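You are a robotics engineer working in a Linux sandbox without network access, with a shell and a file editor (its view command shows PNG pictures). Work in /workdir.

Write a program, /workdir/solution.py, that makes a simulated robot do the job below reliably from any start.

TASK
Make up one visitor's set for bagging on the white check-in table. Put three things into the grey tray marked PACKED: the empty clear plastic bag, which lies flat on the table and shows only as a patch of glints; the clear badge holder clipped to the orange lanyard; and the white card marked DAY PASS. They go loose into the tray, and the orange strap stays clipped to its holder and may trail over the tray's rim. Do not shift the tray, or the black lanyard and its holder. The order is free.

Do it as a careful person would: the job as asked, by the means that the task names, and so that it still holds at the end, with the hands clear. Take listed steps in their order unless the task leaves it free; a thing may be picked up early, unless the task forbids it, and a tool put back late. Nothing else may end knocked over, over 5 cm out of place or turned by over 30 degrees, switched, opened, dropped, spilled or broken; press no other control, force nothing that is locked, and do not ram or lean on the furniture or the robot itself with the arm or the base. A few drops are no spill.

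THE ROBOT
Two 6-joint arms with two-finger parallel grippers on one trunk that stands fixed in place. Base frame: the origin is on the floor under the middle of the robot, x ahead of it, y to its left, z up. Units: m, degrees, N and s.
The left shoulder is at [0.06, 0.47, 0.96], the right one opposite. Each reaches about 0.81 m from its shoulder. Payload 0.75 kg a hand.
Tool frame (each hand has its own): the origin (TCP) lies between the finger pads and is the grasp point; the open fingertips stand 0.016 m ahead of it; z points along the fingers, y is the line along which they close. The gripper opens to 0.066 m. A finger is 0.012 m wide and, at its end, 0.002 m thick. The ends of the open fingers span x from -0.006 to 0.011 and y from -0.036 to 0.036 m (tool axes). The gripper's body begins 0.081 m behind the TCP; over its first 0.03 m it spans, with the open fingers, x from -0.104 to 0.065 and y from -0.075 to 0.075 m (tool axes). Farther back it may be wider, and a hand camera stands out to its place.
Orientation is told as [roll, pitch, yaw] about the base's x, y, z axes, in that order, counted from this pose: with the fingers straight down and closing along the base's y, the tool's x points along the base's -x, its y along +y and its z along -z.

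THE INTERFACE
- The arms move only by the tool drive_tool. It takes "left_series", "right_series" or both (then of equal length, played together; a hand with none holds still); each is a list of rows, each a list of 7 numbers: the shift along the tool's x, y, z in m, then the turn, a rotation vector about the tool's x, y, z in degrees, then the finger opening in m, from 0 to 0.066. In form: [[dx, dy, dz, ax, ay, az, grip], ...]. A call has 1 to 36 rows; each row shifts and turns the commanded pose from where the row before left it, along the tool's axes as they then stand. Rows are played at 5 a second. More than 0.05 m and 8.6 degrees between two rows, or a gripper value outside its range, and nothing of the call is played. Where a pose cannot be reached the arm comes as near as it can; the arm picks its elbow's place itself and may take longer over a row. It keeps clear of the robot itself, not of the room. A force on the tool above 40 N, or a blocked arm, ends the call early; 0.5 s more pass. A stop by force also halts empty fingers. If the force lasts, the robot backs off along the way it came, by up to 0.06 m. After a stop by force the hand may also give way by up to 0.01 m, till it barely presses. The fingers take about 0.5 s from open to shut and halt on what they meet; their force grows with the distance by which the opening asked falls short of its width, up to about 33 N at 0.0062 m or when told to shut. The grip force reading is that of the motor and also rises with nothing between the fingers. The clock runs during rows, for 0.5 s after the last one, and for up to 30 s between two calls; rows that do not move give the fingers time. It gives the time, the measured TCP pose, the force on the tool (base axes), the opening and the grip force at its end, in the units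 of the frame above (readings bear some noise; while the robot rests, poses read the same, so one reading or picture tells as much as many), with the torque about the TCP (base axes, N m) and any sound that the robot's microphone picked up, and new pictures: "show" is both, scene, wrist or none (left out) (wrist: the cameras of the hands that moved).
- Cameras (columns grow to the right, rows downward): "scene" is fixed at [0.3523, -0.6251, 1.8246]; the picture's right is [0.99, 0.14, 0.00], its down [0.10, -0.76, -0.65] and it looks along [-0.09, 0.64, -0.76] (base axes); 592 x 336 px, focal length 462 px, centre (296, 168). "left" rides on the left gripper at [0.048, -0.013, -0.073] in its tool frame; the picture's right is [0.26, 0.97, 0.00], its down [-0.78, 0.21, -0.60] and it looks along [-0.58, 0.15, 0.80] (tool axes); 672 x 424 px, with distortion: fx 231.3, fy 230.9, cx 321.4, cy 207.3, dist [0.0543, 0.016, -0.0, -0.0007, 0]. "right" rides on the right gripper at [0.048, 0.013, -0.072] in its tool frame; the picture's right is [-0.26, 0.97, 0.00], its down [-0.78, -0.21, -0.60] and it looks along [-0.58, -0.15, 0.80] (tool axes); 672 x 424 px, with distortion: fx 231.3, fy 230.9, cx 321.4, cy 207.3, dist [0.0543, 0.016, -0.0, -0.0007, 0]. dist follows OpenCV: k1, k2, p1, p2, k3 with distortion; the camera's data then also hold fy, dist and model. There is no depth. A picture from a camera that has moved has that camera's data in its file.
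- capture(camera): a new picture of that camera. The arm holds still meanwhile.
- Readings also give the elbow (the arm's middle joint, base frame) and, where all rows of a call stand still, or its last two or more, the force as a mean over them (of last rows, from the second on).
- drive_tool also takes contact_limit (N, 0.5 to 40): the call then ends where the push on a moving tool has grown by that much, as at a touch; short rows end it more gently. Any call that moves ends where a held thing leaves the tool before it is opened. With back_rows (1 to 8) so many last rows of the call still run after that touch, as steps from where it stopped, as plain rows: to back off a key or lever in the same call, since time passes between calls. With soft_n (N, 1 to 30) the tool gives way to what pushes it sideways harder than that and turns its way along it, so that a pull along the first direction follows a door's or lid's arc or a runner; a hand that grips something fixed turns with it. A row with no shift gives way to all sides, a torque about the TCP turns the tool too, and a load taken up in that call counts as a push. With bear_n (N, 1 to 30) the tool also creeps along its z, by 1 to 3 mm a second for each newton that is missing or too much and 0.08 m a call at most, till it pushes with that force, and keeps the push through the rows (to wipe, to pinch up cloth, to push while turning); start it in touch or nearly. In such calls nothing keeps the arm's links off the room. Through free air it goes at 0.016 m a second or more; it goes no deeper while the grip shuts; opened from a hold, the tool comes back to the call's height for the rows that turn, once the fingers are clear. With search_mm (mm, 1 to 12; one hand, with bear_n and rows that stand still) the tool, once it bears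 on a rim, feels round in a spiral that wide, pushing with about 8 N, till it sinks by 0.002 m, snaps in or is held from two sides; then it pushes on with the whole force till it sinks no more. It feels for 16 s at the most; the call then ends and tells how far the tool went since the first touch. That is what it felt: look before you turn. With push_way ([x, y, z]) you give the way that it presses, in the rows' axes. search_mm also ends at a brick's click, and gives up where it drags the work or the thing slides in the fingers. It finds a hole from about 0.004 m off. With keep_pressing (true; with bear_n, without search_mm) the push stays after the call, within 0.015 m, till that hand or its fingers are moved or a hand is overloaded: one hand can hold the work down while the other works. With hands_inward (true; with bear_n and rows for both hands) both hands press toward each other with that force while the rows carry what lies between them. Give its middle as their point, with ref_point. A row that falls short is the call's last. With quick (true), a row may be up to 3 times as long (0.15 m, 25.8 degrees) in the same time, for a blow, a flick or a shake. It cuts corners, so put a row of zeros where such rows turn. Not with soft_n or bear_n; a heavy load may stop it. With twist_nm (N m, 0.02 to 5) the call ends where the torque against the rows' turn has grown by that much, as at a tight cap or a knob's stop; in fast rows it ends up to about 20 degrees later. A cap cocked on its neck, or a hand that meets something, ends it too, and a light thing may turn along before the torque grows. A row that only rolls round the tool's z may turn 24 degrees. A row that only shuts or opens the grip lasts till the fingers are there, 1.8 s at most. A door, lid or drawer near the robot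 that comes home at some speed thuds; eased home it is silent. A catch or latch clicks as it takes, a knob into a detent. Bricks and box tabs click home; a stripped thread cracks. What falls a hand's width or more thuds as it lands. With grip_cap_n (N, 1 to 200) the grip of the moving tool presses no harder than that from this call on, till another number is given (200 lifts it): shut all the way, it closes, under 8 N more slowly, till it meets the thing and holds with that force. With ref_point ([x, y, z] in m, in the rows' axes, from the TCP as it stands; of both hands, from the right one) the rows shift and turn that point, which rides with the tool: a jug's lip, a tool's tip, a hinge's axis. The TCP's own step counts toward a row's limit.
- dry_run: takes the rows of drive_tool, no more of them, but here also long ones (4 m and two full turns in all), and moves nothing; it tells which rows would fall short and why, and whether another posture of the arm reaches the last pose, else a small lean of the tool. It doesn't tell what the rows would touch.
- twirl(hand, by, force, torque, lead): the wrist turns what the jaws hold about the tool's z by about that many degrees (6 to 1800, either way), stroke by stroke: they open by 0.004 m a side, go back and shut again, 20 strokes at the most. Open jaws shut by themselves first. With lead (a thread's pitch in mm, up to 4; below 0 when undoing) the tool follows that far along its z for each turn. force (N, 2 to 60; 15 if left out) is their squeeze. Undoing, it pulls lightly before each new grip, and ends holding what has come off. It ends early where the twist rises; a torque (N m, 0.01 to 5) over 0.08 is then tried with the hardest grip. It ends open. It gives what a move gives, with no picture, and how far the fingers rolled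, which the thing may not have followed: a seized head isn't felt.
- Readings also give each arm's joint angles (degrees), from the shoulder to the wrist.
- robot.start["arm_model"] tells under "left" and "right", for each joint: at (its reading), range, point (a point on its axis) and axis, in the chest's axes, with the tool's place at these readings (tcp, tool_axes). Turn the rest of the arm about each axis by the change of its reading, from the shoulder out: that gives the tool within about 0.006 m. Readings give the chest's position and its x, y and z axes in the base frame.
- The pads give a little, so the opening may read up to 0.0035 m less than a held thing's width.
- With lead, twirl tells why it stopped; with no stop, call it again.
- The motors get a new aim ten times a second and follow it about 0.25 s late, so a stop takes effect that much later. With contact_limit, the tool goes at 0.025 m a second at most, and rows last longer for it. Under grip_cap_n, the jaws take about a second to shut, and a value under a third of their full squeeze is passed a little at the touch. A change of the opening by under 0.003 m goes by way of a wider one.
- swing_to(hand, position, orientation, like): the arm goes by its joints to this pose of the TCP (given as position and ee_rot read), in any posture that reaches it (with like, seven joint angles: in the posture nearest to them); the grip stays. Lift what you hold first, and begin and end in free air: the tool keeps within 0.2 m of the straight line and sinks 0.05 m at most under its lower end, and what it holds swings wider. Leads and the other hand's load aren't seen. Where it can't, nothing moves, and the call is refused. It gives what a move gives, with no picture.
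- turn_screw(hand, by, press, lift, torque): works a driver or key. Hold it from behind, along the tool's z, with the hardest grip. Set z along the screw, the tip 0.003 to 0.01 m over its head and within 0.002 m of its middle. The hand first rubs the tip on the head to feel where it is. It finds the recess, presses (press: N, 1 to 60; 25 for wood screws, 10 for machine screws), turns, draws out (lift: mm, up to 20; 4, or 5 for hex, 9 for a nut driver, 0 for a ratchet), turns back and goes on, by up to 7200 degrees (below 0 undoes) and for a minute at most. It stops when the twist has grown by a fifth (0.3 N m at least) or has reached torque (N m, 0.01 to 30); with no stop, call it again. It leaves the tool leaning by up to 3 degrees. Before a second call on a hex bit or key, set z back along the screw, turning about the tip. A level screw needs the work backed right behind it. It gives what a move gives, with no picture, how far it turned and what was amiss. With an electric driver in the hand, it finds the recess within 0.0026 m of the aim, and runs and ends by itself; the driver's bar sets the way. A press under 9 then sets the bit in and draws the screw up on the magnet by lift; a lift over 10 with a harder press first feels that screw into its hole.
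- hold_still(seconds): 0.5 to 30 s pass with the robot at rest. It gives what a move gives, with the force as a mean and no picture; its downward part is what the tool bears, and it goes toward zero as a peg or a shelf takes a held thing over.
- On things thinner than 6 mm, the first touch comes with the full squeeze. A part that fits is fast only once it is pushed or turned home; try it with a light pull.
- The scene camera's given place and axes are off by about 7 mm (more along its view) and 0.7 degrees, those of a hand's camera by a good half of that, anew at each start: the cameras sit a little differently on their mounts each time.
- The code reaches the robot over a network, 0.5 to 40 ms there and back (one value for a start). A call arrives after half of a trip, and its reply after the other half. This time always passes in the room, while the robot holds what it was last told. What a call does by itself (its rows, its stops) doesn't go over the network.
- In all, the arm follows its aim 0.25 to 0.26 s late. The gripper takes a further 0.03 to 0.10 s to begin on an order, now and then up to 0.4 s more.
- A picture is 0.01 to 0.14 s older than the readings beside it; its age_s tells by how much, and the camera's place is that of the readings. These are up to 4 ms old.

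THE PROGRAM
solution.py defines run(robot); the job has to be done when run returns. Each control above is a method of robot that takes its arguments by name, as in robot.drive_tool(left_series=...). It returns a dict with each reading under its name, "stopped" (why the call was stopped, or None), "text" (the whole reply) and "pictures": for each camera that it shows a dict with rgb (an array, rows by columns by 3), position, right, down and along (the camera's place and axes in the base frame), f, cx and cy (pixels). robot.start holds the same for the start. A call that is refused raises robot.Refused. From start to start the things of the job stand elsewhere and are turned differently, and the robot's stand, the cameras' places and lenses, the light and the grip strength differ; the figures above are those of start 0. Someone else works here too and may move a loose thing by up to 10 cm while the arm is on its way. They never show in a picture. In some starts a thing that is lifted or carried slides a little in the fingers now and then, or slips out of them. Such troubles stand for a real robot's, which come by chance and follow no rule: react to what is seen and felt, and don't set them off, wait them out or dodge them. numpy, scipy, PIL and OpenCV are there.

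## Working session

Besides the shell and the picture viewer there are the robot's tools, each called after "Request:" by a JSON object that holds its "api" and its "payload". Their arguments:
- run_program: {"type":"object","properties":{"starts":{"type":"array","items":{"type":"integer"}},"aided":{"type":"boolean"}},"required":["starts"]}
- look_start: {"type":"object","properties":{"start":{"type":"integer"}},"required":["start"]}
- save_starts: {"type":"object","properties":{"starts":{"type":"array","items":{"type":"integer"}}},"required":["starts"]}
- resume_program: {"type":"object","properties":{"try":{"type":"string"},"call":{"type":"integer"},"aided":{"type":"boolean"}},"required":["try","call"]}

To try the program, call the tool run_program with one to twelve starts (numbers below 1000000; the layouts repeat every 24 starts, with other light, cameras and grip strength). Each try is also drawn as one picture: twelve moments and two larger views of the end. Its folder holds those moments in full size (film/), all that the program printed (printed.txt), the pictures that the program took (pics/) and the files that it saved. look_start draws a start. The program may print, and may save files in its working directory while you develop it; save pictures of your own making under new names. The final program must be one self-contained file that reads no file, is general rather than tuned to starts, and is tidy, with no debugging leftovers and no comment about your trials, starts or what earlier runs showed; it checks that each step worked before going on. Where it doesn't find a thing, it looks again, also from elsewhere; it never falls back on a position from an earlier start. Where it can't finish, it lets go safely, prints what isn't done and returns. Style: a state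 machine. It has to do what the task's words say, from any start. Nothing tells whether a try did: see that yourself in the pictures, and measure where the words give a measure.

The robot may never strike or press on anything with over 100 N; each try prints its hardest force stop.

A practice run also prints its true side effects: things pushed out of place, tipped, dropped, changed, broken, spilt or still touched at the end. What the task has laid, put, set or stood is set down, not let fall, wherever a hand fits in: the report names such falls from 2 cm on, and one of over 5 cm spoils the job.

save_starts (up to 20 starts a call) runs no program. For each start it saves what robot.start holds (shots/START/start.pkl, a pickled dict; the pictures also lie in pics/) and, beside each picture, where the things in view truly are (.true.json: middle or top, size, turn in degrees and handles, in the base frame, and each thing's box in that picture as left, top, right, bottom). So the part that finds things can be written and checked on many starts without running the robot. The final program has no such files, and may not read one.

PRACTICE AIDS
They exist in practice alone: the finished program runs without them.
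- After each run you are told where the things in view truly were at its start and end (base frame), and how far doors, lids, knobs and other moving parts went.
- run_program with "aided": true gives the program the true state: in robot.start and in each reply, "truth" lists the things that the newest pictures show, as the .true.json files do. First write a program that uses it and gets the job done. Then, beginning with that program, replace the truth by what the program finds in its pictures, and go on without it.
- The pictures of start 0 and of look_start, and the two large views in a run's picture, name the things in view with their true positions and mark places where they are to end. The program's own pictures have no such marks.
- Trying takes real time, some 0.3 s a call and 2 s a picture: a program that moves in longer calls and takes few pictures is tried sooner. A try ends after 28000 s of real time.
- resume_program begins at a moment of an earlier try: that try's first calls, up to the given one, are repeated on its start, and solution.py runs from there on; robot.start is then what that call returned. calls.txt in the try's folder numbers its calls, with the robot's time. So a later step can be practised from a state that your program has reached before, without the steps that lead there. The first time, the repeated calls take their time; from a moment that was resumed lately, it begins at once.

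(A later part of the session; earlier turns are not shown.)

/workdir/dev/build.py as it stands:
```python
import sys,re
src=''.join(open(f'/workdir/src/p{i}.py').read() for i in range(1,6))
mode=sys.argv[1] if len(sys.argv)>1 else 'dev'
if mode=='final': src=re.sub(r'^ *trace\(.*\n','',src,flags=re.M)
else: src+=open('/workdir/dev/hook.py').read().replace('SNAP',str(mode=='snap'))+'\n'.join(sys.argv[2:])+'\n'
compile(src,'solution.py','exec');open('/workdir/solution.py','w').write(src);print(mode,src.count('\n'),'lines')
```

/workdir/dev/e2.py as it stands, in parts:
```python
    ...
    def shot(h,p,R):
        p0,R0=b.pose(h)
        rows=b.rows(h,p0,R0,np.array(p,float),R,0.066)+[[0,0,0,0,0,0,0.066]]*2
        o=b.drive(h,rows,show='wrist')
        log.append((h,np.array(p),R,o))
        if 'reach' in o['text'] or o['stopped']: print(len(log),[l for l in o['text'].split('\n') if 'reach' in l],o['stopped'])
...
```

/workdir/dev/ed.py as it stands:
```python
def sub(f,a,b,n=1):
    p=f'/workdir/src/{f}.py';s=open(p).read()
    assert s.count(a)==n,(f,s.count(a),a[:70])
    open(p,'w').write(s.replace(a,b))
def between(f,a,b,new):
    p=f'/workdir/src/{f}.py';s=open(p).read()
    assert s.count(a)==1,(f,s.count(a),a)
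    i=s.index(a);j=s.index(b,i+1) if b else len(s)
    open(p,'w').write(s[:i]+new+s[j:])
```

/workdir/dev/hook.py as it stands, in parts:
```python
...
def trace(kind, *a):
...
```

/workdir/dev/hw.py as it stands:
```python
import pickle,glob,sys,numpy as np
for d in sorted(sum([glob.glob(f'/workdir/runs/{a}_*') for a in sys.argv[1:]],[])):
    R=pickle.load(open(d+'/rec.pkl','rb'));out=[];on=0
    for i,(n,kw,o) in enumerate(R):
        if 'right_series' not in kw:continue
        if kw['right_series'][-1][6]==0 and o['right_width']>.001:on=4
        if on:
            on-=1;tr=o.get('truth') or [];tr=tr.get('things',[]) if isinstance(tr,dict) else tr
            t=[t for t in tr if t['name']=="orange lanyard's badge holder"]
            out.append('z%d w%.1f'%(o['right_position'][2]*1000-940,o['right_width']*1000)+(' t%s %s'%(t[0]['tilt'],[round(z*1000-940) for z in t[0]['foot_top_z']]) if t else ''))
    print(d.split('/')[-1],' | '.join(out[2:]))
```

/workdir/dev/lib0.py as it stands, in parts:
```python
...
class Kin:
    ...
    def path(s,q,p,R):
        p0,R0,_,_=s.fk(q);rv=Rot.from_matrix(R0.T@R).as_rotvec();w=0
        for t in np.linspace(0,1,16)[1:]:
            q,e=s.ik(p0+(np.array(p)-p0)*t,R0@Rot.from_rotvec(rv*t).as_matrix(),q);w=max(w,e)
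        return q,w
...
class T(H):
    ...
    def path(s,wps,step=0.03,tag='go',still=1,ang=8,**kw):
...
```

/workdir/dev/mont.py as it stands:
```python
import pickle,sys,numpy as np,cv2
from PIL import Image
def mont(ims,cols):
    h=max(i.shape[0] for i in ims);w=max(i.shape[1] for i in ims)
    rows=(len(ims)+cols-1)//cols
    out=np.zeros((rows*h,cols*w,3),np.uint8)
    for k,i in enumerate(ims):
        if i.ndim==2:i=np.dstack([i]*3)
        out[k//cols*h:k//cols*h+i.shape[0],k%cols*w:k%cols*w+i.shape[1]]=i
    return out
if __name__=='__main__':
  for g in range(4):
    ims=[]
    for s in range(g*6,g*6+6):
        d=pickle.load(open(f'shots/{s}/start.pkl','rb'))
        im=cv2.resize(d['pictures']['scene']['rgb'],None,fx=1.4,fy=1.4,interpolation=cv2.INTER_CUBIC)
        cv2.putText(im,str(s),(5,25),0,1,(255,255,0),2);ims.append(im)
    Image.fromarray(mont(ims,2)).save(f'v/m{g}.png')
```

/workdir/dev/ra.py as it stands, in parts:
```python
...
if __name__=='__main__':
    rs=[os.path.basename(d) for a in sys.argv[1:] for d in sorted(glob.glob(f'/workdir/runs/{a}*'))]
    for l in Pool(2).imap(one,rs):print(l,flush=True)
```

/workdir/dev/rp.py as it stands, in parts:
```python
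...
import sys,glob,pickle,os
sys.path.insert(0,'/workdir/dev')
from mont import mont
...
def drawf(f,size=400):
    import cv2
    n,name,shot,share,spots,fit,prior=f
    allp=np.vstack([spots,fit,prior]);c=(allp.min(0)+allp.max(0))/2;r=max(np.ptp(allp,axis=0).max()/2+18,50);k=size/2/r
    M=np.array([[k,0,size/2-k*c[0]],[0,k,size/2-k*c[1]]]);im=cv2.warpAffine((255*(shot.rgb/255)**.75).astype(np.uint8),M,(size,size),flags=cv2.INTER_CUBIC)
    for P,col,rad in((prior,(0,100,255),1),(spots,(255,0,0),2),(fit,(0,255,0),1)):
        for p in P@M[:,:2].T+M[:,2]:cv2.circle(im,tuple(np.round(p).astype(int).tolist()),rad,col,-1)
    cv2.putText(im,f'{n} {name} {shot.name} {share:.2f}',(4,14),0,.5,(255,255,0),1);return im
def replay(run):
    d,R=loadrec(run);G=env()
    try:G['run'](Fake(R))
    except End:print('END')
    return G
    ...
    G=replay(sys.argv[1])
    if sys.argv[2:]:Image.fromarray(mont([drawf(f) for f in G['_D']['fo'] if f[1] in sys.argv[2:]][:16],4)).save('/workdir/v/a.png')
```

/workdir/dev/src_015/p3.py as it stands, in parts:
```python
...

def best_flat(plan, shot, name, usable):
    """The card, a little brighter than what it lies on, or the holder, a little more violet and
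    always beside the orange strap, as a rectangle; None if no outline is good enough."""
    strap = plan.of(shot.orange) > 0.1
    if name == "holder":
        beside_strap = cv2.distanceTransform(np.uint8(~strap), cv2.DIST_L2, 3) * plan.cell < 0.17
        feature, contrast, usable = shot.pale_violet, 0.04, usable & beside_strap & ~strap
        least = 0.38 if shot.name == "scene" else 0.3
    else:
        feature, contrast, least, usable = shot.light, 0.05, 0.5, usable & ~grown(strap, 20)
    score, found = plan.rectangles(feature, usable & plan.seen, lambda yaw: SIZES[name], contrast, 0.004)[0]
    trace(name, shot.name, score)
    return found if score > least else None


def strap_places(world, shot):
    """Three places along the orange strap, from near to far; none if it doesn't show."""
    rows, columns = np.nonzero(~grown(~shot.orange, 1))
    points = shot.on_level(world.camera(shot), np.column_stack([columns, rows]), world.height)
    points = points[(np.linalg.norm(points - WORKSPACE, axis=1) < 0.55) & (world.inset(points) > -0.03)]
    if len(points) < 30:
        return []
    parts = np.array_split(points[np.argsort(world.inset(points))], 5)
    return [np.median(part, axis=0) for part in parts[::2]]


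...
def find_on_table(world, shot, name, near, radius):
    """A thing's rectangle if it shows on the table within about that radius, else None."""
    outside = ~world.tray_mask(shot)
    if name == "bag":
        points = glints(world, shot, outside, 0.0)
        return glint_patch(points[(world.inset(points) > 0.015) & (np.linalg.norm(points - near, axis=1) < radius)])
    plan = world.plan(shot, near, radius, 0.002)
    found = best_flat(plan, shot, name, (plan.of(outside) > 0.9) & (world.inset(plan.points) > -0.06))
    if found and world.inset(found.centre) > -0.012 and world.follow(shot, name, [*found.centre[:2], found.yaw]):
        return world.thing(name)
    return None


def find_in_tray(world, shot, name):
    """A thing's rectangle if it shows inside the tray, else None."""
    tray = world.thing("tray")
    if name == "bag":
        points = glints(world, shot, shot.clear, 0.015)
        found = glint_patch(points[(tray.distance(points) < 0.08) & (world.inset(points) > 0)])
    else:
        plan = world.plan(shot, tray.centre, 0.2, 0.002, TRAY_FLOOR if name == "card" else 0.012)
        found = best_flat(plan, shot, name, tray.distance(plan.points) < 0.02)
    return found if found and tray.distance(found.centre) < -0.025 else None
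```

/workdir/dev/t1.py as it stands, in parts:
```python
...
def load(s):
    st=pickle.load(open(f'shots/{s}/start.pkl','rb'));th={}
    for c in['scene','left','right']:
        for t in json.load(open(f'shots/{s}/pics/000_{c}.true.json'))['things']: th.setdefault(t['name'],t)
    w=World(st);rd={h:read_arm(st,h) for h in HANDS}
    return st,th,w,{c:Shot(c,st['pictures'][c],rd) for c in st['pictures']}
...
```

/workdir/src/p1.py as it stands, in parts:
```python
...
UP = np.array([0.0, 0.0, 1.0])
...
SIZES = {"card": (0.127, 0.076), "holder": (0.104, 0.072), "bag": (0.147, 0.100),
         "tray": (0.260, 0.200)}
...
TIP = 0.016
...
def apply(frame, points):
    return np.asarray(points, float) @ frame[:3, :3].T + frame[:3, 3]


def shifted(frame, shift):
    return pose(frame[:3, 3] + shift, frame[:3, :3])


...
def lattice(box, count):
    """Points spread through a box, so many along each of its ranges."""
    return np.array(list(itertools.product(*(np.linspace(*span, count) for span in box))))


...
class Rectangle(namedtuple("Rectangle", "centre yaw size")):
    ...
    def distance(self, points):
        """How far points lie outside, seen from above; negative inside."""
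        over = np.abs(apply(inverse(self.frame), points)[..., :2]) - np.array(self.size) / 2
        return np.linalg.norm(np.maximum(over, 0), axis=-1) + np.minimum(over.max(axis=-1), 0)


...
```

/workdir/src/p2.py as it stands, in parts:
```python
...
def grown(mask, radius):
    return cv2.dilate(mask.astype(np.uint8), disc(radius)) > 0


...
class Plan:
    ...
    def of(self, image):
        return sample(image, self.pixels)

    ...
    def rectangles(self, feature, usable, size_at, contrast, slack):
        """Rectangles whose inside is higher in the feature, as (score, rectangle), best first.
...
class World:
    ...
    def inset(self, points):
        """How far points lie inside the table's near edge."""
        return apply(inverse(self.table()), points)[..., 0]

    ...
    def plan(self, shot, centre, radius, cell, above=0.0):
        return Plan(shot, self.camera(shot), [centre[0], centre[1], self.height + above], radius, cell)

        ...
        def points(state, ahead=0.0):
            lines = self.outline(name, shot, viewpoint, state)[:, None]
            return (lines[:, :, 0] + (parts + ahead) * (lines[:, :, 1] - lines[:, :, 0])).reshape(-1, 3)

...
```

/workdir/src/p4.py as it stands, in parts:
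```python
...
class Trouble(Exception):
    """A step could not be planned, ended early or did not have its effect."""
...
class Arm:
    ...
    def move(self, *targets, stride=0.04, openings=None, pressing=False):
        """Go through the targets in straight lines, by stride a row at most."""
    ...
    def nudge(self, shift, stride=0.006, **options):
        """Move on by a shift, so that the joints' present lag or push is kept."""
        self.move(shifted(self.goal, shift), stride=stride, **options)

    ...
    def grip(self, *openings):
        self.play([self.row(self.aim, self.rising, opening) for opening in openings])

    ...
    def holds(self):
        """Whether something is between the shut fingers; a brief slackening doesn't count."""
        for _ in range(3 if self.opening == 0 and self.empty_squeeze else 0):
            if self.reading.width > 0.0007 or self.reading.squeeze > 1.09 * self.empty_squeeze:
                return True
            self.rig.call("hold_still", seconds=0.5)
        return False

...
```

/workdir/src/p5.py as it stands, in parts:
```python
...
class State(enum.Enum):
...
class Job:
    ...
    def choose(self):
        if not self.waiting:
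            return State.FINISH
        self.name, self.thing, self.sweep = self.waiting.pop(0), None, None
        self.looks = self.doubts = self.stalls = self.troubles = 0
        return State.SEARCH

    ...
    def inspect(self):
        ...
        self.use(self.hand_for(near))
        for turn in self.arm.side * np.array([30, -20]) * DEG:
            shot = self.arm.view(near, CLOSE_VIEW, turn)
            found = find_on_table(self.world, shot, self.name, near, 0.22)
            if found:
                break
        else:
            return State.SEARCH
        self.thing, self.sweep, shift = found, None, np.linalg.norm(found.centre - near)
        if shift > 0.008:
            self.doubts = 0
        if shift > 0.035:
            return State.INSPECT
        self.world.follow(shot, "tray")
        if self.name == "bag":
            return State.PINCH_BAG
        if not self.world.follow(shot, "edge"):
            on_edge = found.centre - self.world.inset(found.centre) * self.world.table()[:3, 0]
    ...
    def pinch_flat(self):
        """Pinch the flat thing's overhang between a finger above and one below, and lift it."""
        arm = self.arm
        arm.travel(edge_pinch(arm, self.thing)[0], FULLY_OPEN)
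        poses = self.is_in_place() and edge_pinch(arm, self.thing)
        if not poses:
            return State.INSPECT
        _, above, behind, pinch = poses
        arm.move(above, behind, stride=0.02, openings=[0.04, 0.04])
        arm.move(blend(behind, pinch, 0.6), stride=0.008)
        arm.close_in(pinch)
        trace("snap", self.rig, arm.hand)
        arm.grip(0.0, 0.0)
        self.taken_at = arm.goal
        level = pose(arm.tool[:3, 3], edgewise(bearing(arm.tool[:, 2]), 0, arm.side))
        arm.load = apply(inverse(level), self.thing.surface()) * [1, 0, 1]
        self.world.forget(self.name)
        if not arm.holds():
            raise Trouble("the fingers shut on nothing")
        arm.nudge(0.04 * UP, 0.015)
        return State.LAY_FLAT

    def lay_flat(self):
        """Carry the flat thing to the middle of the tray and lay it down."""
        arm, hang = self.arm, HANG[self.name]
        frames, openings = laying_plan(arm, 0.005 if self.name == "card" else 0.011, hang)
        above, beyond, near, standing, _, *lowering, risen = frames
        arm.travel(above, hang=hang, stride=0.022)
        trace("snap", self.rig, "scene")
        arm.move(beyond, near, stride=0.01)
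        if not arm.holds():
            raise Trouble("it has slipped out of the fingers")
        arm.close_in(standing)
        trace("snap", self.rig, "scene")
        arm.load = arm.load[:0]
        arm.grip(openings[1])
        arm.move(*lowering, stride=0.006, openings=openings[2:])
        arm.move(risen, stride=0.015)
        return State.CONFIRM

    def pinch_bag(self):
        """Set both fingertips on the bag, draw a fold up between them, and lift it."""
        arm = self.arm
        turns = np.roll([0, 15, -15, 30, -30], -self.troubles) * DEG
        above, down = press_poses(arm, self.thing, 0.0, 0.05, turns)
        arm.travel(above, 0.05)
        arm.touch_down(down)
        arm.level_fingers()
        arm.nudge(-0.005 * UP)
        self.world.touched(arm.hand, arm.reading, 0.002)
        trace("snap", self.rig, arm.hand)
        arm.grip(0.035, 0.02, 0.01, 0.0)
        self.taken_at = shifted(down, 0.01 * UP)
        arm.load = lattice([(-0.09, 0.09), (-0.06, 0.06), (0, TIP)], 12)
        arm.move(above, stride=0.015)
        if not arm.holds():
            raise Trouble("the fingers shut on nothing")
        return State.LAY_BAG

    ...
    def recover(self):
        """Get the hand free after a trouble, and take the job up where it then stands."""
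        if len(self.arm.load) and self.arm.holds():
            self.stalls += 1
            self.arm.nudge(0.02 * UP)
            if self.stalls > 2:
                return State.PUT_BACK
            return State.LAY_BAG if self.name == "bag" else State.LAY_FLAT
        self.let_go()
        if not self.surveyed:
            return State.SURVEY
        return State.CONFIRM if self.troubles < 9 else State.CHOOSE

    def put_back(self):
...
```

```bash
cd /workdir; python - <<'E'
import sys;sys.path.insert(0,'dev')
from ed import *
between('p3','def best_flat(','def strap_places','''def best_card(plan, shot, usable, contrast, least):
    """The card, brighter than what it lies on, as a rectangle; None if no outline is good enough."""
    usable = usable & plan.seen & ~grown(plan.of(shot.orange) > 0.1, 20)
    score, found = plan.rectangles(shot.light, usable, lambda yaw: SIZES["card"], contrast, 0.004)[0]
    trace("card", shot.name, score)
    return found if score > least else None


def best_holder(plan, shot, usable):
    """The holder, a little more violet than what it lies on and with the orange strap off one
    of its ends, as a rectangle; None if no outline is good enough."""
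    strap = plan.of(shot.orange) > 0.1
    beside_strap = cv2.distanceTransform(np.uint8(~strap), cv2.DIST_L2, 3) * plan.cell < 0.17
    usable = usable & plan.seen & beside_strap & ~strap
    score, found = plan.rectangles(shot.pale_violet, usable, lambda yaw: SIZES["holder"], 0.04, 0.004)[0]
    clips = apply(found.frame, [[0.085, 0, 0], [-0.085, 0, 0]])
    clipped = np.linalg.norm(plan.points[strap | ~plan.seen, None] - clips, axis=2) < 0.05
    trace("holder", shot.name, clipped.any(), score)
    return found if clipped.any() and score > (0.38 if shot.name == "scene" else 0.3) else None


''')
sub('p3','''    found = best_flat(plan, shot, name, (plan.of(outside) > 0.9) & (world.inset(plan.points) > -0.06))
''','''    usable = (plan.of(outside) > 0.9) & (world.inset(plan.points) > -0.06)
    found = best_card(plan, shot, usable, 0.05, 0.5) if name == "card" else best_holder(plan, shot, usable)
''')
sub('p3','''        found = best_flat(plan, shot, name, tray.distance(plan.points) < 0.02)
''','''        usable = tray.distance(plan.points) < 0.02
        found = best_card(plan, shot, usable, 0.35, 0.6) if name == "card" else best_holder(plan, shot, usable)
''')
sub('p5','''        self.name, self.thing, self.sweep = self.waiting.pop(0), None, None
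''','''        self.name = self.waiting.pop(0)
        self.thing = self.sweep = self.taken_at = None
''')
sub('p5','''        self.thing, self.sweep, shift = found, None, np.linalg.norm(found.centre - near)
''','''        self.thing, shift = found, np.linalg.norm(found.centre - near)
        self.sweep = self.taken_at = None
''')
sub('p5','''        return State.CONFIRM if self.troubles < 9 else State.CHOOSE
''','''        if self.troubles > 8:
            return State.CHOOSE
        return State.SEARCH if self.taken_at is None else State.CONFIRM
''')
sub('p5','''        self.taken_at = arm.goal
''','')
sub('p5','''        arm.nudge(0.04 * UP, 0.015)
''','''        self.taken_at = arm.goal
        arm.nudge(0.04 * UP, 0.015)
''')
sub('p5','''        self.taken_at = shifted(down, 0.01 * UP)
        arm.load = lattice([(-0.09, 0.09), (-0.06, 0.06), (0, TIP)], 12)
        arm.move(above, stride=0.015)
        if not arm.holds():
            raise Trouble("the fingers shut on nothing")
''','''        if not arm.holds():
            raise Trouble("the fingers shut on nothing")
        self.taken_at = shifted(down, 0.01 * UP)
        arm.load = lattice([(-0.09, 0.09), (-0.06, 0.06), (0, TIP)], 12)
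        arm.move(above, stride=0.015)
        if not arm.holds():
            raise Trouble("it has slipped out of the fingers")
''')
sub('p5','''        arm.load = arm.load[:0]
        arm.grip(0.03)
        if''','''        arm.load = arm.load[:0]
        arm.grip(max(arm.opening, 0.012))
        if''')
E
cat dev/t4.py; python dev/build.py dev
```

```text
exec(open('dev/t1.py').read().split("if __name__")[0])
from multiprocessing import Pool
def one(s):
    st,th,w,S=load(s);sc=S['scene'];FO.clear();TR.clear()
    w.mask_robot(sc);e=find_edge(w,sc);t=find_tray(w,sc)
    ex=th[NAMES['holder']]['centre'][0]-.032
    o=[s,np.round(sc.read_camera[:3,3],2).tolist(),int(e),int(t),'edge',round((w.part('edge')[0]-ex)*1000),round(w.part('edge')[1]/DEG,1),'sd',round(1000*w.covariance[w.slot['edge'][0],w.slot['edge'][0]]**.5),'tray',err(w.thing('tray'),th,'tray'),[err(find_on_table(w,sc,n,WORKSPACE,.48),th,n) for n in('card','holder','bag')]]
    return ' '.join(map(str,o))
if __name__=='__main__':
    for l in Pool(4).map(one,range(40)):print(l.replace(', ',' '))
dev 1487 lines
```

Request:
{"api": "run_program", "payload": {"starts": [2,4,5,11], "aided": true}}

```text
start 2: the program ran to its end; ended at 160 s after 89 calls; force stops 0; side effects: none; picture: runs/017_start2/film.png
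truly, at the start (base frame, m): plastic bag middle [0.568, 0.213, 0.941], its own corners [[0.628, 0.147, 0.943], [0.652, 0.244, 0.941], [0.509, 0.279, 0.94], [0.485, 0.182, 0.941]], 100% lying open; packed tray middle [0.41, 0.04, 0.965], turned -90.0 degrees; orange lanyard's badge holder middle [0.282, -0.18, 0.942], turned 180.0 degrees; day pass middle [0.349, 0.377, 0.94], turned 82.0 degrees; swivel ring middle [0.355, -0.17, 0.942], turned to 0.0 degrees (shut 0.0, open 360.0); tape crimp middle [0.373, -0.163, 0.942], turned to -0.6 degrees (shut -170.0, open 170.0); orange lanyard middle [0.388, -0.161, 0.947], its own corners [[0.391, -0.166, 0.941], [0.391, -0.166, 0.943], [0.384, -0.148, 0.943], [0.384, -0.148, 0.941]], 75% lying open; short black lanyard middle [0.591, -0.324, 0.947], its own corners [[0.603, -0.23, 0.944], [0.621, -0.238, 0.946], [0.603, -0.23, 0.946], [0.621, -0.238, 0.944]], 80% lying open
truly, at the end (base frame, m): plastic bag middle [0.394, 0.066, 0.954], its own corners [[0.413, -0.014, 0.967], [0.469, 0.064, 0.944], [0.371, 0.127, 0.978], [0.329, 0.102, 0.955]], 69% lying open; packed tray middle [0.41, 0.04, 0.965], turned -90.0 degrees; orange lanyard's badge holder middle [0.427, 0.055, 0.958], turned 168.0 degrees; day pass middle [0.423, 0.054, 0.943], turned 76.0 degrees; short black lanyard middle [0.591, -0.324, 0.947], its own corners [[0.603, -0.23, 0.944], [0.621, -0.238, 0.946], [0.603, -0.23, 0.946], [0.621, -0.238, 0.944]], 80% lying open
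truly, parts that move: swivel ring turns from 0 (shut) to 360 (open) degrees: 0 at the start, 0 to 0 on the way, 0 at the end; tape crimp turns from -170 (shut) to 170 (open) degrees: -0.6 at the start, -0.6 to -0.6 on the way, -0.6 at the end; snap hook turns from -75 (shut) to 143 (open) degrees: 137.5 at the start, 137.5 to 137.5 on the way, 137.5 at the end; tape crimp turns from -170 (shut) to 170 (open) degrees: -0.6 at the start, -0.6 to -0.3 on the way, -0.3 at the end; tape crimp turns from -170 (shut) to 170 (open) degrees: -0.3 at the start, -0.3 to -0.3 on the way, -0.3 at the end; tape crimp turns from -170 (shut) to 170 (open) degrees: -37.8 at the start, -37.8 to -37.8 on the way, -37.8 at the end; tape crimp turns from -170 (shut) to 170 (open) degrees: -6.6 at the start, -6.6 to -6.6 on the way, -6.6 at the end; tape crimp turns from -170 (shut) to 170 (open) degrees: -35.6 at the start, -35.6 to -35.6 on the way, -35.6 at the end
The day pass is in the tray.
The plastic bag is in the tray.
The orange lanyard's badge holder is in the tray.

start 4: the program ran to its end; ended at 207 s after 120 calls; force stops 0; side effects: none; picture: runs/017_start4/film.png
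truly, at the start (base frame, m): plastic bag middle [0.568, 0.213, 0.941], its own corners [[0.628, 0.147, 0.943], [0.652, 0.244, 0.941], [0.509, 0.279, 0.94], [0.485, 0.182, 0.941]], 100% lying open; packed tray middle [0.344, 0.075, 0.965], turned -91.0 degrees; orange lanyard's badge holder middle [0.282, -0.18, 0.942], turned 180.0 degrees; day pass middle [0.31, 0.392, 0.94], turned -70.0 degrees; swivel ring middle [0.355, -0.17, 0.942], turned to 0.0 degrees (shut 0.0, open 360.0); tape crimp middle [0.373, -0.163, 0.942], turned to -0.6 degrees (shut -170.0, open 170.0); orange lanyard middle [0.388, -0.161, 0.947], its own corners [[0.391, -0.166, 0.941], [0.391, -0.166, 0.943], [0.384, -0.148, 0.943], [0.384, -0.148, 0.941]], 75% lying open; short black lanyard middle [0.591, -0.324, 0.947], its own corners [[0.603, -0.23, 0.944], [0.621, -0.238, 0.946], [0.603, -0.23, 0.946], [0.621, -0.238, 0.944]], 80% lying open
truly, at the end (base frame, m): plastic bag middle [0.318, 0.094, 0.953], its own corners [[0.338, 0.012, 0.961], [0.396, 0.092, 0.944], [0.3, 0.164, 0.959], [0.255, 0.116, 0.968]], 73% lying open; packed tray middle [0.344, 0.075, 0.965], turned -91.0 degrees; orange lanyard's badge holder middle [0.342, 0.08, 0.959], turned -173.0 degrees; day pass middle [0.372, 0.08, 0.943], turned -95.0 degrees; short black lanyard middle [0.591, -0.324, 0.947], its own corners [[0.603, -0.23, 0.944], [0.621, -0.238, 0.946], [0.603, -0.23, 0.946], [0.621, -0.238, 0.944]], 80% lying open
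truly, parts that move: swivel ring turns from 0 (shut) to 360 (open) degrees: 0 at the start, 0 to 13.7 on the way, 0 at the end; tape crimp turns from -170 (shut) to 170 (open) degrees: -0.6 at the start, -5.9 to -0.3 on the way, -5.9 at the end; tape crimp turns from -170 (shut) to 170 (open) degrees: -0.6 at the start, -0.6 to -0.4 on the way, -0.4 at the end; swivel ring turns from 0 (shut) to 360 (open) degrees: 0 at the start, 0 to 0 on the way, 0 at the end; snap hook turns from -75 (shut) to 143 (open) degrees: 137.5 at the start, 137.5 to 137.5 on the way, 137.5 at the end; swivel ring turns from 0 (shut) to 360 (open) degrees: 0 at the start, 0 to 0 on the way, 0 at the end; tape crimp turns from -170 (shut) to 170 (open) degrees: -0.3 at the start, -0.3 to -0.3 on the way, -0.3 at the end; tape crimp turns from -170 (shut) to 170 (open) degrees: -37.1 at the start, -37.1 to -37.1 on the way, -37.1 at the end
search (orange lanyard's badge holder): it is not in sight
The day pass is in the tray.
The plastic bag is in the tray.
The orange lanyard's badge holder is in the tray.

start 5: the program ran to its end; ended at 156 s after 88 calls; force stops 0; side effects: none; picture: runs/017_start5/film.png
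truly, at the start (base frame, m): plastic bag middle [0.618, 0.213, 0.941], its own corners [[0.678, 0.147, 0.943], [0.702, 0.244, 0.941], [0.559, 0.279, 0.94], [0.535, 0.182, 0.941]], 100% lying open; packed tray middle [0.424, 0.041, 0.965], turned -176.0 degrees; orange lanyard's badge holder middle [0.332, -0.18, 0.942], turned 180.0 degrees; day pass middle [0.445, 0.29, 0.94], turned 173.0 degrees; swivel ring middle [0.405, -0.17, 0.942], turned to 0.0 degrees (shut 0.0, open 360.0); tape crimp middle [0.423, -0.163, 0.942], turned to -0.6 degrees (shut -170.0, open 170.0); orange lanyard middle [0.438, -0.161, 0.947], its own corners [[0.441, -0.166, 0.941], [0.441, -0.166, 0.943], [0.434, -0.148, 0.943], [0.434, -0.148, 0.941]], 75% lying open; short black lanyard middle [0.641, -0.324, 0.947], its own corners [[0.653, -0.23, 0.944], [0.671, -0.238, 0.946], [0.653, -0.23, 0.946], [0.671, -0.238, 0.944]], 80% lying open
truly, at the end (base frame, m): plastic bag middle [0.414, 0.071, 0.962], its own corners [[0.413, -0.003, 0.966], [0.485, 0.053, 0.952], [0.411, 0.147, 0.981], [0.343, 0.081, 0.983]], 69% lying open; packed tray middle [0.424, 0.041, 0.965], turned -176.0 degrees; orange lanyard's badge holder middle [0.446, 0.027, 0.962], turned -171.0 degrees; day pass middle [0.448, 0.041, 0.943], turned -176.0 degrees; short black lanyard middle [0.641, -0.324, 0.947], its own corners [[0.653, -0.23, 0.944], [0.671, -0.238, 0.946], [0.653, -0.23, 0.946], [0.671, -0.238, 0.944]], 80% lying open
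truly, parts that move: swivel ring turns from 0 (shut) to 360 (open) degrees: 0 at the start, 0 to 0 on the way, 0 at the end; tape crimp turns from -170 (shut) to 170 (open) degrees: -0.6 at the start, -0.6 to -0.3 on the way, -0.3 at the end; tape crimp turns from -170 (shut) to 170 (open) degrees: -0.6 at the start, -0.6 to -0.2 on the way, -0.2 at the end; swivel ring turns from 0 (shut) to 360 (open) degrees: 0 at the start, 0 to 0 on the way, 0 at the end; swivel ring turns from 0 (shut) to 360 (open) degrees: 0 at the start, 0 to 0 on the way, 0 at the end; tape crimp turns from -170 (shut) to 170 (open) degrees: -0.3 at the start, -0.3 to -0.3 on the way, -0.3 at the end; snap hook turns from -75 (shut) to 143 (open) degrees: 137.5 at the start, 137.5 to 137.5 on the way, 137.5 at the end; tape crimp turns from -170 (shut) to 170 (open) degrees: -39.8 at the start, -39.8 to -39.8 on the way, -39.8 at the end
The day pass is in the tray.
The plastic bag is in the tray.
The orange lanyard's badge holder is in the tray.

start 11: the program ran to its end; ended at 193 s after 109 calls; force stops 0; side effects: none; picture: runs/017_start11/film.png
truly, at the start (base frame, m): plastic bag middle [0.568, 0.263, 0.941], its own corners [[0.628, 0.197, 0.942], [0.652, 0.294, 0.941], [0.509, 0.329, 0.94], [0.485, 0.233, 0.943]], 100% lying open; packed tray middle [0.41, 0.09, 0.965], turned -90.0 degrees; orange lanyard's badge holder middle [0.282, -0.13, 0.942], turned 180.0 degrees; day pass middle [0.42, 0.28, 0.94], turned 1.0 degrees; short black lanyard middle [0.591, -0.274, 0.947], its own corners [[0.603, -0.18, 0.944], [0.621, -0.188, 0.946], [0.603, -0.18, 0.946], [0.621, -0.188, 0.944]], 80% lying open; swivel ring middle [0.355, -0.12,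 0.942], turned to 0.0 degrees (shut 0.0, open 360.0); tape crimp middle [0.373, -0.113, 0.942], turned to -0.6 degrees (shut -170.0, open 170.0); orange lanyard middle [0.388, -0.111, 0.947], its own corners [[0.391, -0.116, 0.941], [0.391, -0.116, 0.943], [0.384, -0.098, 0.943], [0.384, -0.098, 0.941]], 75% lying open
truly, at the end (base frame, m): plastic bag middle [0.393, 0.049, 0.956], its own corners [[0.427, -0.007, 0.991], [0.461, 0.073, 0.949], [0.336, 0.099, 0.949], [0.329, 0.028, 0.954]], 65% lying open; packed tray middle [0.41, 0.09, 0.965], turned -90.0 degrees; orange lanyard's badge holder middle [0.41, 0.103, 0.955], turned -162.0 degrees; day pass middle [0.435, 0.089, 0.943], turned -5.0 degrees; short black lanyard middle [0.591, -0.274, 0.947], its own corners [[0.603, -0.18, 0.944], [0.621, -0.188, 0.946], [0.603, -0.18, 0.946], [0.621, -0.188, 0.944]], 80% lying open
truly, parts that move: swivel ring turns from 0 (shut) to 360 (open) degrees: 0 at the start, 0 to 0 on the way, 0 at the end; tape crimp turns from -170 (shut) to 170 (open) degrees: -0.6 at the start, -0.6 to -0.3 on the way, -0.3 at the end; snap hook turns from -75 (shut) to 143 (open) degrees: 137.5 at the start, 137.5 to 137.5 on the way, 137.5 at the end; tape crimp turns from -170 (shut) to 170 (open) degrees: -0.6 at the start, -0.6 to -0.3 on the way, -0.3 at the end; swivel ring turns from 0 (shut) to 360 (open) degrees: 0 at the start, 0 to 0 on the way, 0 at the end; swivel ring turns from 0 (shut) to 360 (open) degrees: 0 at the start, 0 to 0 on the way, 0 at the end; tape crimp turns from -170 (shut) to 170 (open) degrees: -0.3 at the start, -0.3 to -0.3 on the way, -0.3 at the end; tape crimp turns from -170 (shut) to 170 (open) degrees: -37.7 at the start, -37.7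 to -37.7 on the way, -37.7 at the end
The day pass is in the tray.
The plastic bag is in the tray.
The orange lanyard's badge holder is in the tray.
```

```bash
cd /workdir; python dev/lg.py 017 1 | sed 's/edge 0.* h 0.9[0-9]* //' | cut -c1-230; python dev/hw.py 017
```

```text
=== 017_start11
0 start <SURV> |1sc |2l |3ri f0.93/29 f1.00/30 e0.96/110 T0.79 t1.00/80 C0.97 c1.00/80 H0.49 h0.97/39 <CHOO> <SEAR> |4sc C0.97 c1.00/80
INSPECT card [4 12 1] tray [7 18 0] [-0. -0. -0. 0. -0. -0.] |6l t0.69/38 |8l t0.98/51 |11l C0.92 c1.00/77s11.2 |13l c1.00/78 e1.00/63
SLIDE card [-4 0 0] tray [-1 0 -1] [-0.6 -1. 0.9 1.5 0.1 1.2] |19l c0.84/21u22
INSPECT card [-71 0 -1] tray [0 -1 -1] [-0.6 -1.1 1. 1.4 -0.2 1.3] |22l C1.01 c1.00/80u159
INSPECT card [-3 0 -1] tray [0 -1 -1] [-0.6 -1.1 1. 1.4 -0.2 1.3] |24l C1.0 c1.00/80 |26l c1.00/80 e1.00/63
SLIDE card [-3 1 0] tray [0 0 -1] [-0.5 -1. 1. 1.2 -0.1 1.3] |32l c0.51/19
INSPECT card [-3 1 0] tray [0 0 -1] [-0.5 -1. 0.9 1.2 -0.1 1.3] |35l C1.01 c1.00/80 |37l c1.00/80 e1.00/63
SLIDE card [-2 1 0] tray [0 0 -1] [-0.5 -0.9 0.9 1.1 -0. 1.4] |43l c0.72/21u53
INSPECT card [11 2 1] tray [1 0 -1] [-0.5 -0.9 0.9 1.1 -0. 1.4] |48l C0.87 c1.00/71 t0.88/36 e1.00/56
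PINCH_FLAT card [-1 -3 0] tray [-1 -4 -1] [-0.5 -0.7 0.6 1.6 -0.2 1.6] |50l t1.00/35 c1.00/72
LAY_FLAT card [-2 -5 0] tray [0 -3 0] [-0.4 -0.7 0.3 1.2 0. 1.8] <CONF> |63l t0.91/48 C1.0 <CHOO> <SEAR> |64sc B13
INSPECT bag [19 1 -13] tray [0 -2 0] [-0.3 -0.8 0.3 1.3 0. 1.8] |66l B73
PINCH_BAG bag [-9 4 0] tray [0 -2 0] [-0.3 -0.8 0.3 1.3 0. 1.8]
slant 3.16 0.28
slant 0.24 0.28
LAY_BAG bag [4 0 0] tray [0 -2 0] [-0.3 -0.7 0.3 1.3 0. 1.8] <CONF> |84l t0.98/52 B33 <CHOO> <SEAR> |85sc H0.52 h0.97/39
INSPECT holder [-3 6 -1] tray [0 -2 0] [-0.3 -0.8 0.3 1.2 -0. 1.8] |88ri t0.55/36 |90ri t1.00/52 |93ri H0.59 h0.98/52 t1.00/36 e0.97/28
PINCH_FLAT holder [5 0 1] tray [3 1 0] [-0.5 -0.2 -0. 0.1 -0.5 -2.9] |95ri t1.00/35 h0.94/45u6
LAY_FLAT holder [1 -2 0] tray [0 -1 0] [-0.3 -0.7 -0.1 -0.1 0.3 -2.2] <CONF> |108ri t0.89/50 H0.38 <CHOO>
FINISH holder [-126 -237 -18] tray [0 -1 0] [-0.1 -0.8 -0.1 -0.1 0.4 -2. ]
cpu 7.305263417 
 The day pass ok;The plastic bag ok;The orange lanyard's badge holder ok;
=== 017_start2
0 start <SURV> |1sc |2l |3ri f1.00/30 f0.97/29 e0.98/120 T0.65 t1.00/60 C0.95 c1.00/80 H0.25 <CHOO> <SEAR> |4sc C0.97 c1.00/80
INSPECT card [4 4 -1] tray [19 8 -1] [ 0. -0. -0. 0. -0. 0.] |6l t0.64/36 |8l t0.56/33 |11l C0.96 c1.00/80 e1.00/25
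SLIDE card [4 10 -1] tray [0 20 -1] [-0.3 1.4 -0.2 -1.3 0.2 -0.5] |18l c1.00/47
INSPECT card [14 -2 -1] tray [0 14 -1] [-1. 2.1 -0.3 0.1 -0.5 -1.4] |23l C1.0 c1.00/80s8.4 e1.00/27
PINCH_FLAT card [3 1 -1] tray [-2 18 -1] [-1. 1.6 0.6 0.2 -0.5 -1.4] |25l t1.00/39 c1.00/79s9.7u8
LAY_FLAT card [-1 -6 -1] tray [-9 11 1] [-0.2 0.9 1.3 0.4 -0.7 0.6] <CONF> |38l t0.42/25 C0.95 <CHOO> <SEAR> |39sc B7 |41l B24
INSPECT bag [-19 9 8] tray [-9 11 1] [-0.2 0.9 1.3 0.4 -0.7 0.6] |43l B61
PINCH_BAG bag [-7 4 3] tray [-9 11 1] [-0.2 0.9 1.3 0.4 -0.7 0.6]
slant 3.62 -0.31
slant 0.33 -0.31
slant -0.07 -0.31
LAY_BAG bag [6 -8 3] tray [-9 11 0] [-0.2 0.8 1.2 0.4 -0.7 0.5] <CONF> |62l t0.67/41u14 B25 <CHOO> <SEAR> |63sc H0.23 |66ri t0.91/63 |68ri t0.88/45 |71ri H0.58 h0.98/50
INSPECT holder [-2 7 1] tray [-6 7 1] [ 0.3 0.2 0.8 1.6 -1.2 1.3] |73ri H0.56 h0.98/51 t1.00/30 e0.95/53
PINCH_FLAT holder [-1 5 0] tray [-7 5 0] [ 0.5 0.2 1. 1.4 -1.4 2.5] |75ri t1.00/35 h0.96/52u8
LAY_FLAT holder [-4 7 0] tray [-11 3 0] [ 0.6 -0.2 0.9 1.3 -0.6 3. ] <CONF> |88ri t0.89/51 H0.45 <CHOO>
FINISH holder [-149 -233 12] tray [-9 4 0] [ 0.6 -0.4 1. 1.3 -0.8 2.9]
cpu 6.151951894 
 The day pass ok;The plastic bag ok;The orange lanyard's badge holder ok;
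=== 017_start4
0 start <SURV> |1sc |2l |3ri f1.00/30 f1.00/30 e0.80/106 T0.6 t1.00/47 C0.99 c0.97/78 H0.51 h0.98/42 <CHOO> <SEAR> |4sc C0.98 c0.97/78
INSPECT card [-21 3 0] tray [-18 -3 -1] [-0. -0. -0. 0. -0. -0.] |6l t0.91/41 |8l t1.00/41 |11l C0.87 c1.00/73 e1.00/32
SLIDE card [3 -2 0] tray [1 1 -1] [ 0.4 -1. 0.2 1.5 -1.8 -0.3] |17l c1.00/53
INSPECT card [12 -2 0] tray [6 -4 -1] [ 0.4 -1. 0.6 1.4 -2.9 -0.5] |22l C0.95 c0.99/80 e1.00/29
PINCH_FLAT card [7 -2 0] tray [6 -3 -1] [ 0.4 -1. 0.8 1.3 -3. -0.7] |24l t1.00/18 c0.99/80
LAY_FLAT card [7 -8 0] tray [5 -4 -1] [ 0.4 -0.9 0.6 1.5 -3. -0.6] <CONF> |37l t1.00/40 C0.99 <CHOO> <SEAR> |38sc B31
INSPECT bag [8 -2 -6] tray [5 -5 0] [ 0.4 -0.9 0.6 1.5 -2.9 -0.6] |40l B58
PINCH_BAG bag [-3 -6 3] tray [5 -5 0] [ 0.4 -0.9 0.6 1.5 -2.9 -0.6]
slant 3.1 0.09
slant 0.66 0.09
slant 0.02 0.09
LAY_BAG bag [12 -13 3] tray [4 -4 0] [ 0.4 -0.7 0.6 1.5 -2.9 -0.6] <CONF> |59l t1.00/40 B35 <CHOO> <SEAR> |60sc H0.52 h1.00/43
INSPECT holder [-1 -3 -1] tray [4 -4 0] [ 0.4 -0.7 0.6 1.5 -2.9 -0.6] |63ri t0.61/27 |65ri t1.00/45 |68ri H0.58 h1.00/54 e1.00/34
PINCH_FLAT holder [5 1 0] tray [4 -4 0] [-0.8 0.1 0.2 0. -0.6 -0.5] |70ri t1.00/17 h1.00/43u8
LAY_FLAT holder [-1 -3 -1] tray [-3 -9 0] [-0.3 -0.5 0.2 -0.1 0.6 0.6] <CONF> |83ri t0.60/24 H0.32 |85ri t0.65/30 H0.3 |87ri t0.77/34 H0.35 <SEAR> |88sc H0.25 |90ri H0.15 |92ri H0.11 |94ri H0.1 |96ri H0.14 |99l H0.21 |101l H0.0 |1
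RECOVER holder [-61 -265 -8] tray [-2 -8 -1] [-0.4 -0.6 0.2 -0. 0.5 0.7] <CONF> |119ri t0.59/24 H0.32 <CHOO>
FINISH holder [-61 -265 -8] tray [-2 -8 -1] [-0.4 -0.6 0.2 -0. 0.5 0.7]
cpu 9.526027884 
 search (orange lanyard's badge holder): it is not in sight
The day pass ok;The plastic bag ok;The orange lanyard's badge holder ok;
=== 017_start5
0 start <SURV> |1sc |2l |3ri f1.00/30s5.3 f1.00/30 e0.93/100 T0.57 t0.97/73 C0.63 c0.96/51 H0.46 h1.00/38 <CHOO> <SEAR> |4sc C0.63 c0.96/50
INSPECT card [13 -10 0] tray [15 -19 -2] [-0. 0. 0. 0. 0. 0.] |6l t0.98/43 |8l t0.65/37 |11l C0.93 c1.00/77s7.1 t1.00/17 |13l c1.00/55u5 e1.00/59
SLIDE card [-3 -16 -1] tray [-9 -18 -1] [-1. -0.5 0.2 6.8 0.2 1.8] |19l c1.00/33
INSPECT card [-3 -12 0] tray [-9 -17 -1] [-0.8 -0.7 -0.1 6.7 0.5 2. ] |24l C0.97 c1.00/80 t1.00/15 e1.00/50
PINCH_FLAT card [-5 -14 -1] tray [-10 -17 -1] [-0.8 -0.7 -0.2 6.8 0.6 2.1] |26l t1.00/40 c0.99/71u10
LAY_FLAT card [-7 -16 -2] tray [-11 -15 -1] [-0.9 -0.6 -0.5 6.3 1.4 2.1] <CONF> |39l t0.95/58 C0.98 <CHOO> <SEAR> |40sc |42l B19
INSPECT bag [-20 -1 19] tray [-11 -15 -1] [-0.8 -0.7 -0.6 6.4 1.4 2.1] |44l B49
PINCH_BAG bag [-2 -14 -7] tray [-11 -15 -1] [-0.8 -0.7 -0.6 6.4 1.4 2.1]
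slant 2.43 0.23
slant 0.39 0.23
slant 0.23 0.23
LAY_BAG bag [23 -26 -7] tray [-12 -15 -1] [-0.8 -0.5 -0.6 6.4 1.5 2. ] <CONF> |63l t0.95/58 B28 <CHOO> <SEAR> |64sc H0.44 h1.00/38
INSPECT holder [-11 -9 0] tray [-12 -15 -1] [-0.8 -0.6 -0.7 6.5 1.4 2. ] |67ri t1.00/61 |69ri t0.72/39 |72ri H0.58 h0.98/52 t0.95/18 e1.00/58
PINCH_FLAT holder [4 -3 1] tray [3 -3 1] [-0. -0.3 -0.1 -1.1 -0.4 4.2] |74ri t1.00/40 h1.00/51
LAY_FLAT holder [2 -4 0] tray [2 -4 0] [-0.1 -0.5 -0. -1. -0.1 4.3] <CONF> |87ri t0.80/49 H0.61 <CHOO>
FINISH holder [-112 -211 -9] tray [1 -5 0] [-0. -0.5 0. -1. -0.1 4.3]
cpu 6.319429483 
 The day pass ok;The plastic bag ok;The orange lanyard's badge holder ok;
017_start11 z205 w2.0 t39 [138, 208] | z83 w2.0 t39 [16, 86] | z79 w2.0 t39 [13, 82] | z79 w8.0 t43 [1, 83] | z60 w25.2 t12 [1, 29] | z114 w25.2 t12 [1, 29]
017_start2 z209 w2.1 t39 [139, 208] | z90 w2.1 t39 [19, 88] | z84 w2.1 t38 [14, 82] | z82 w8.1 t40 [2, 78] | z66 w25.2 t14 [1, 35] | z121 w25.2 t14 [1, 35]
017_start4 z207 w2.3 t39 [140, 209] | z87 w2.3 t39 [20, 89] | z81 w2.3 t39 [14, 83] | z81 w8.5 t44 [2, 83] | z62 w25.3 t14 [3, 34] | z118 w25.3 t14 [3, 34]
017_start5 z198 w2.1 t33 [140, 201] | z80 w2.1 t33 [23, 83] | z71 w2.1 t32 [14, 73] | z69 w8.1 t31 [8, 74] | z61 w27.0 t9 [11, 32] | z117 w27.0 t9 [11, 32]
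```

```bash
cd /workdir; cat > dev/rq.py <<'E'
"""python dev/rq.py name maxshare RUN... : poor follows of that name in several runs"""
import sys;sys.path.insert(0,'/workdir/dev')
from rp import *
ims=[]
for r in [os.path.basename(d) for a in sys.argv[3:] for d in sorted(glob.glob(f'/workdir/runs/{a}*'))]:
    G=replay(r);ims+=[drawf(f,400) for f in G['_D']['fo'] if f[1]==sys.argv[1] and f[3]<float(sys.argv[2])]
Image.fromarray(mont(ims[:12],4)).save('/workdir/v/a.png')
E
python dev/rq.py tray 0.75 017 >/dev/null
```

```text
(no output)
```

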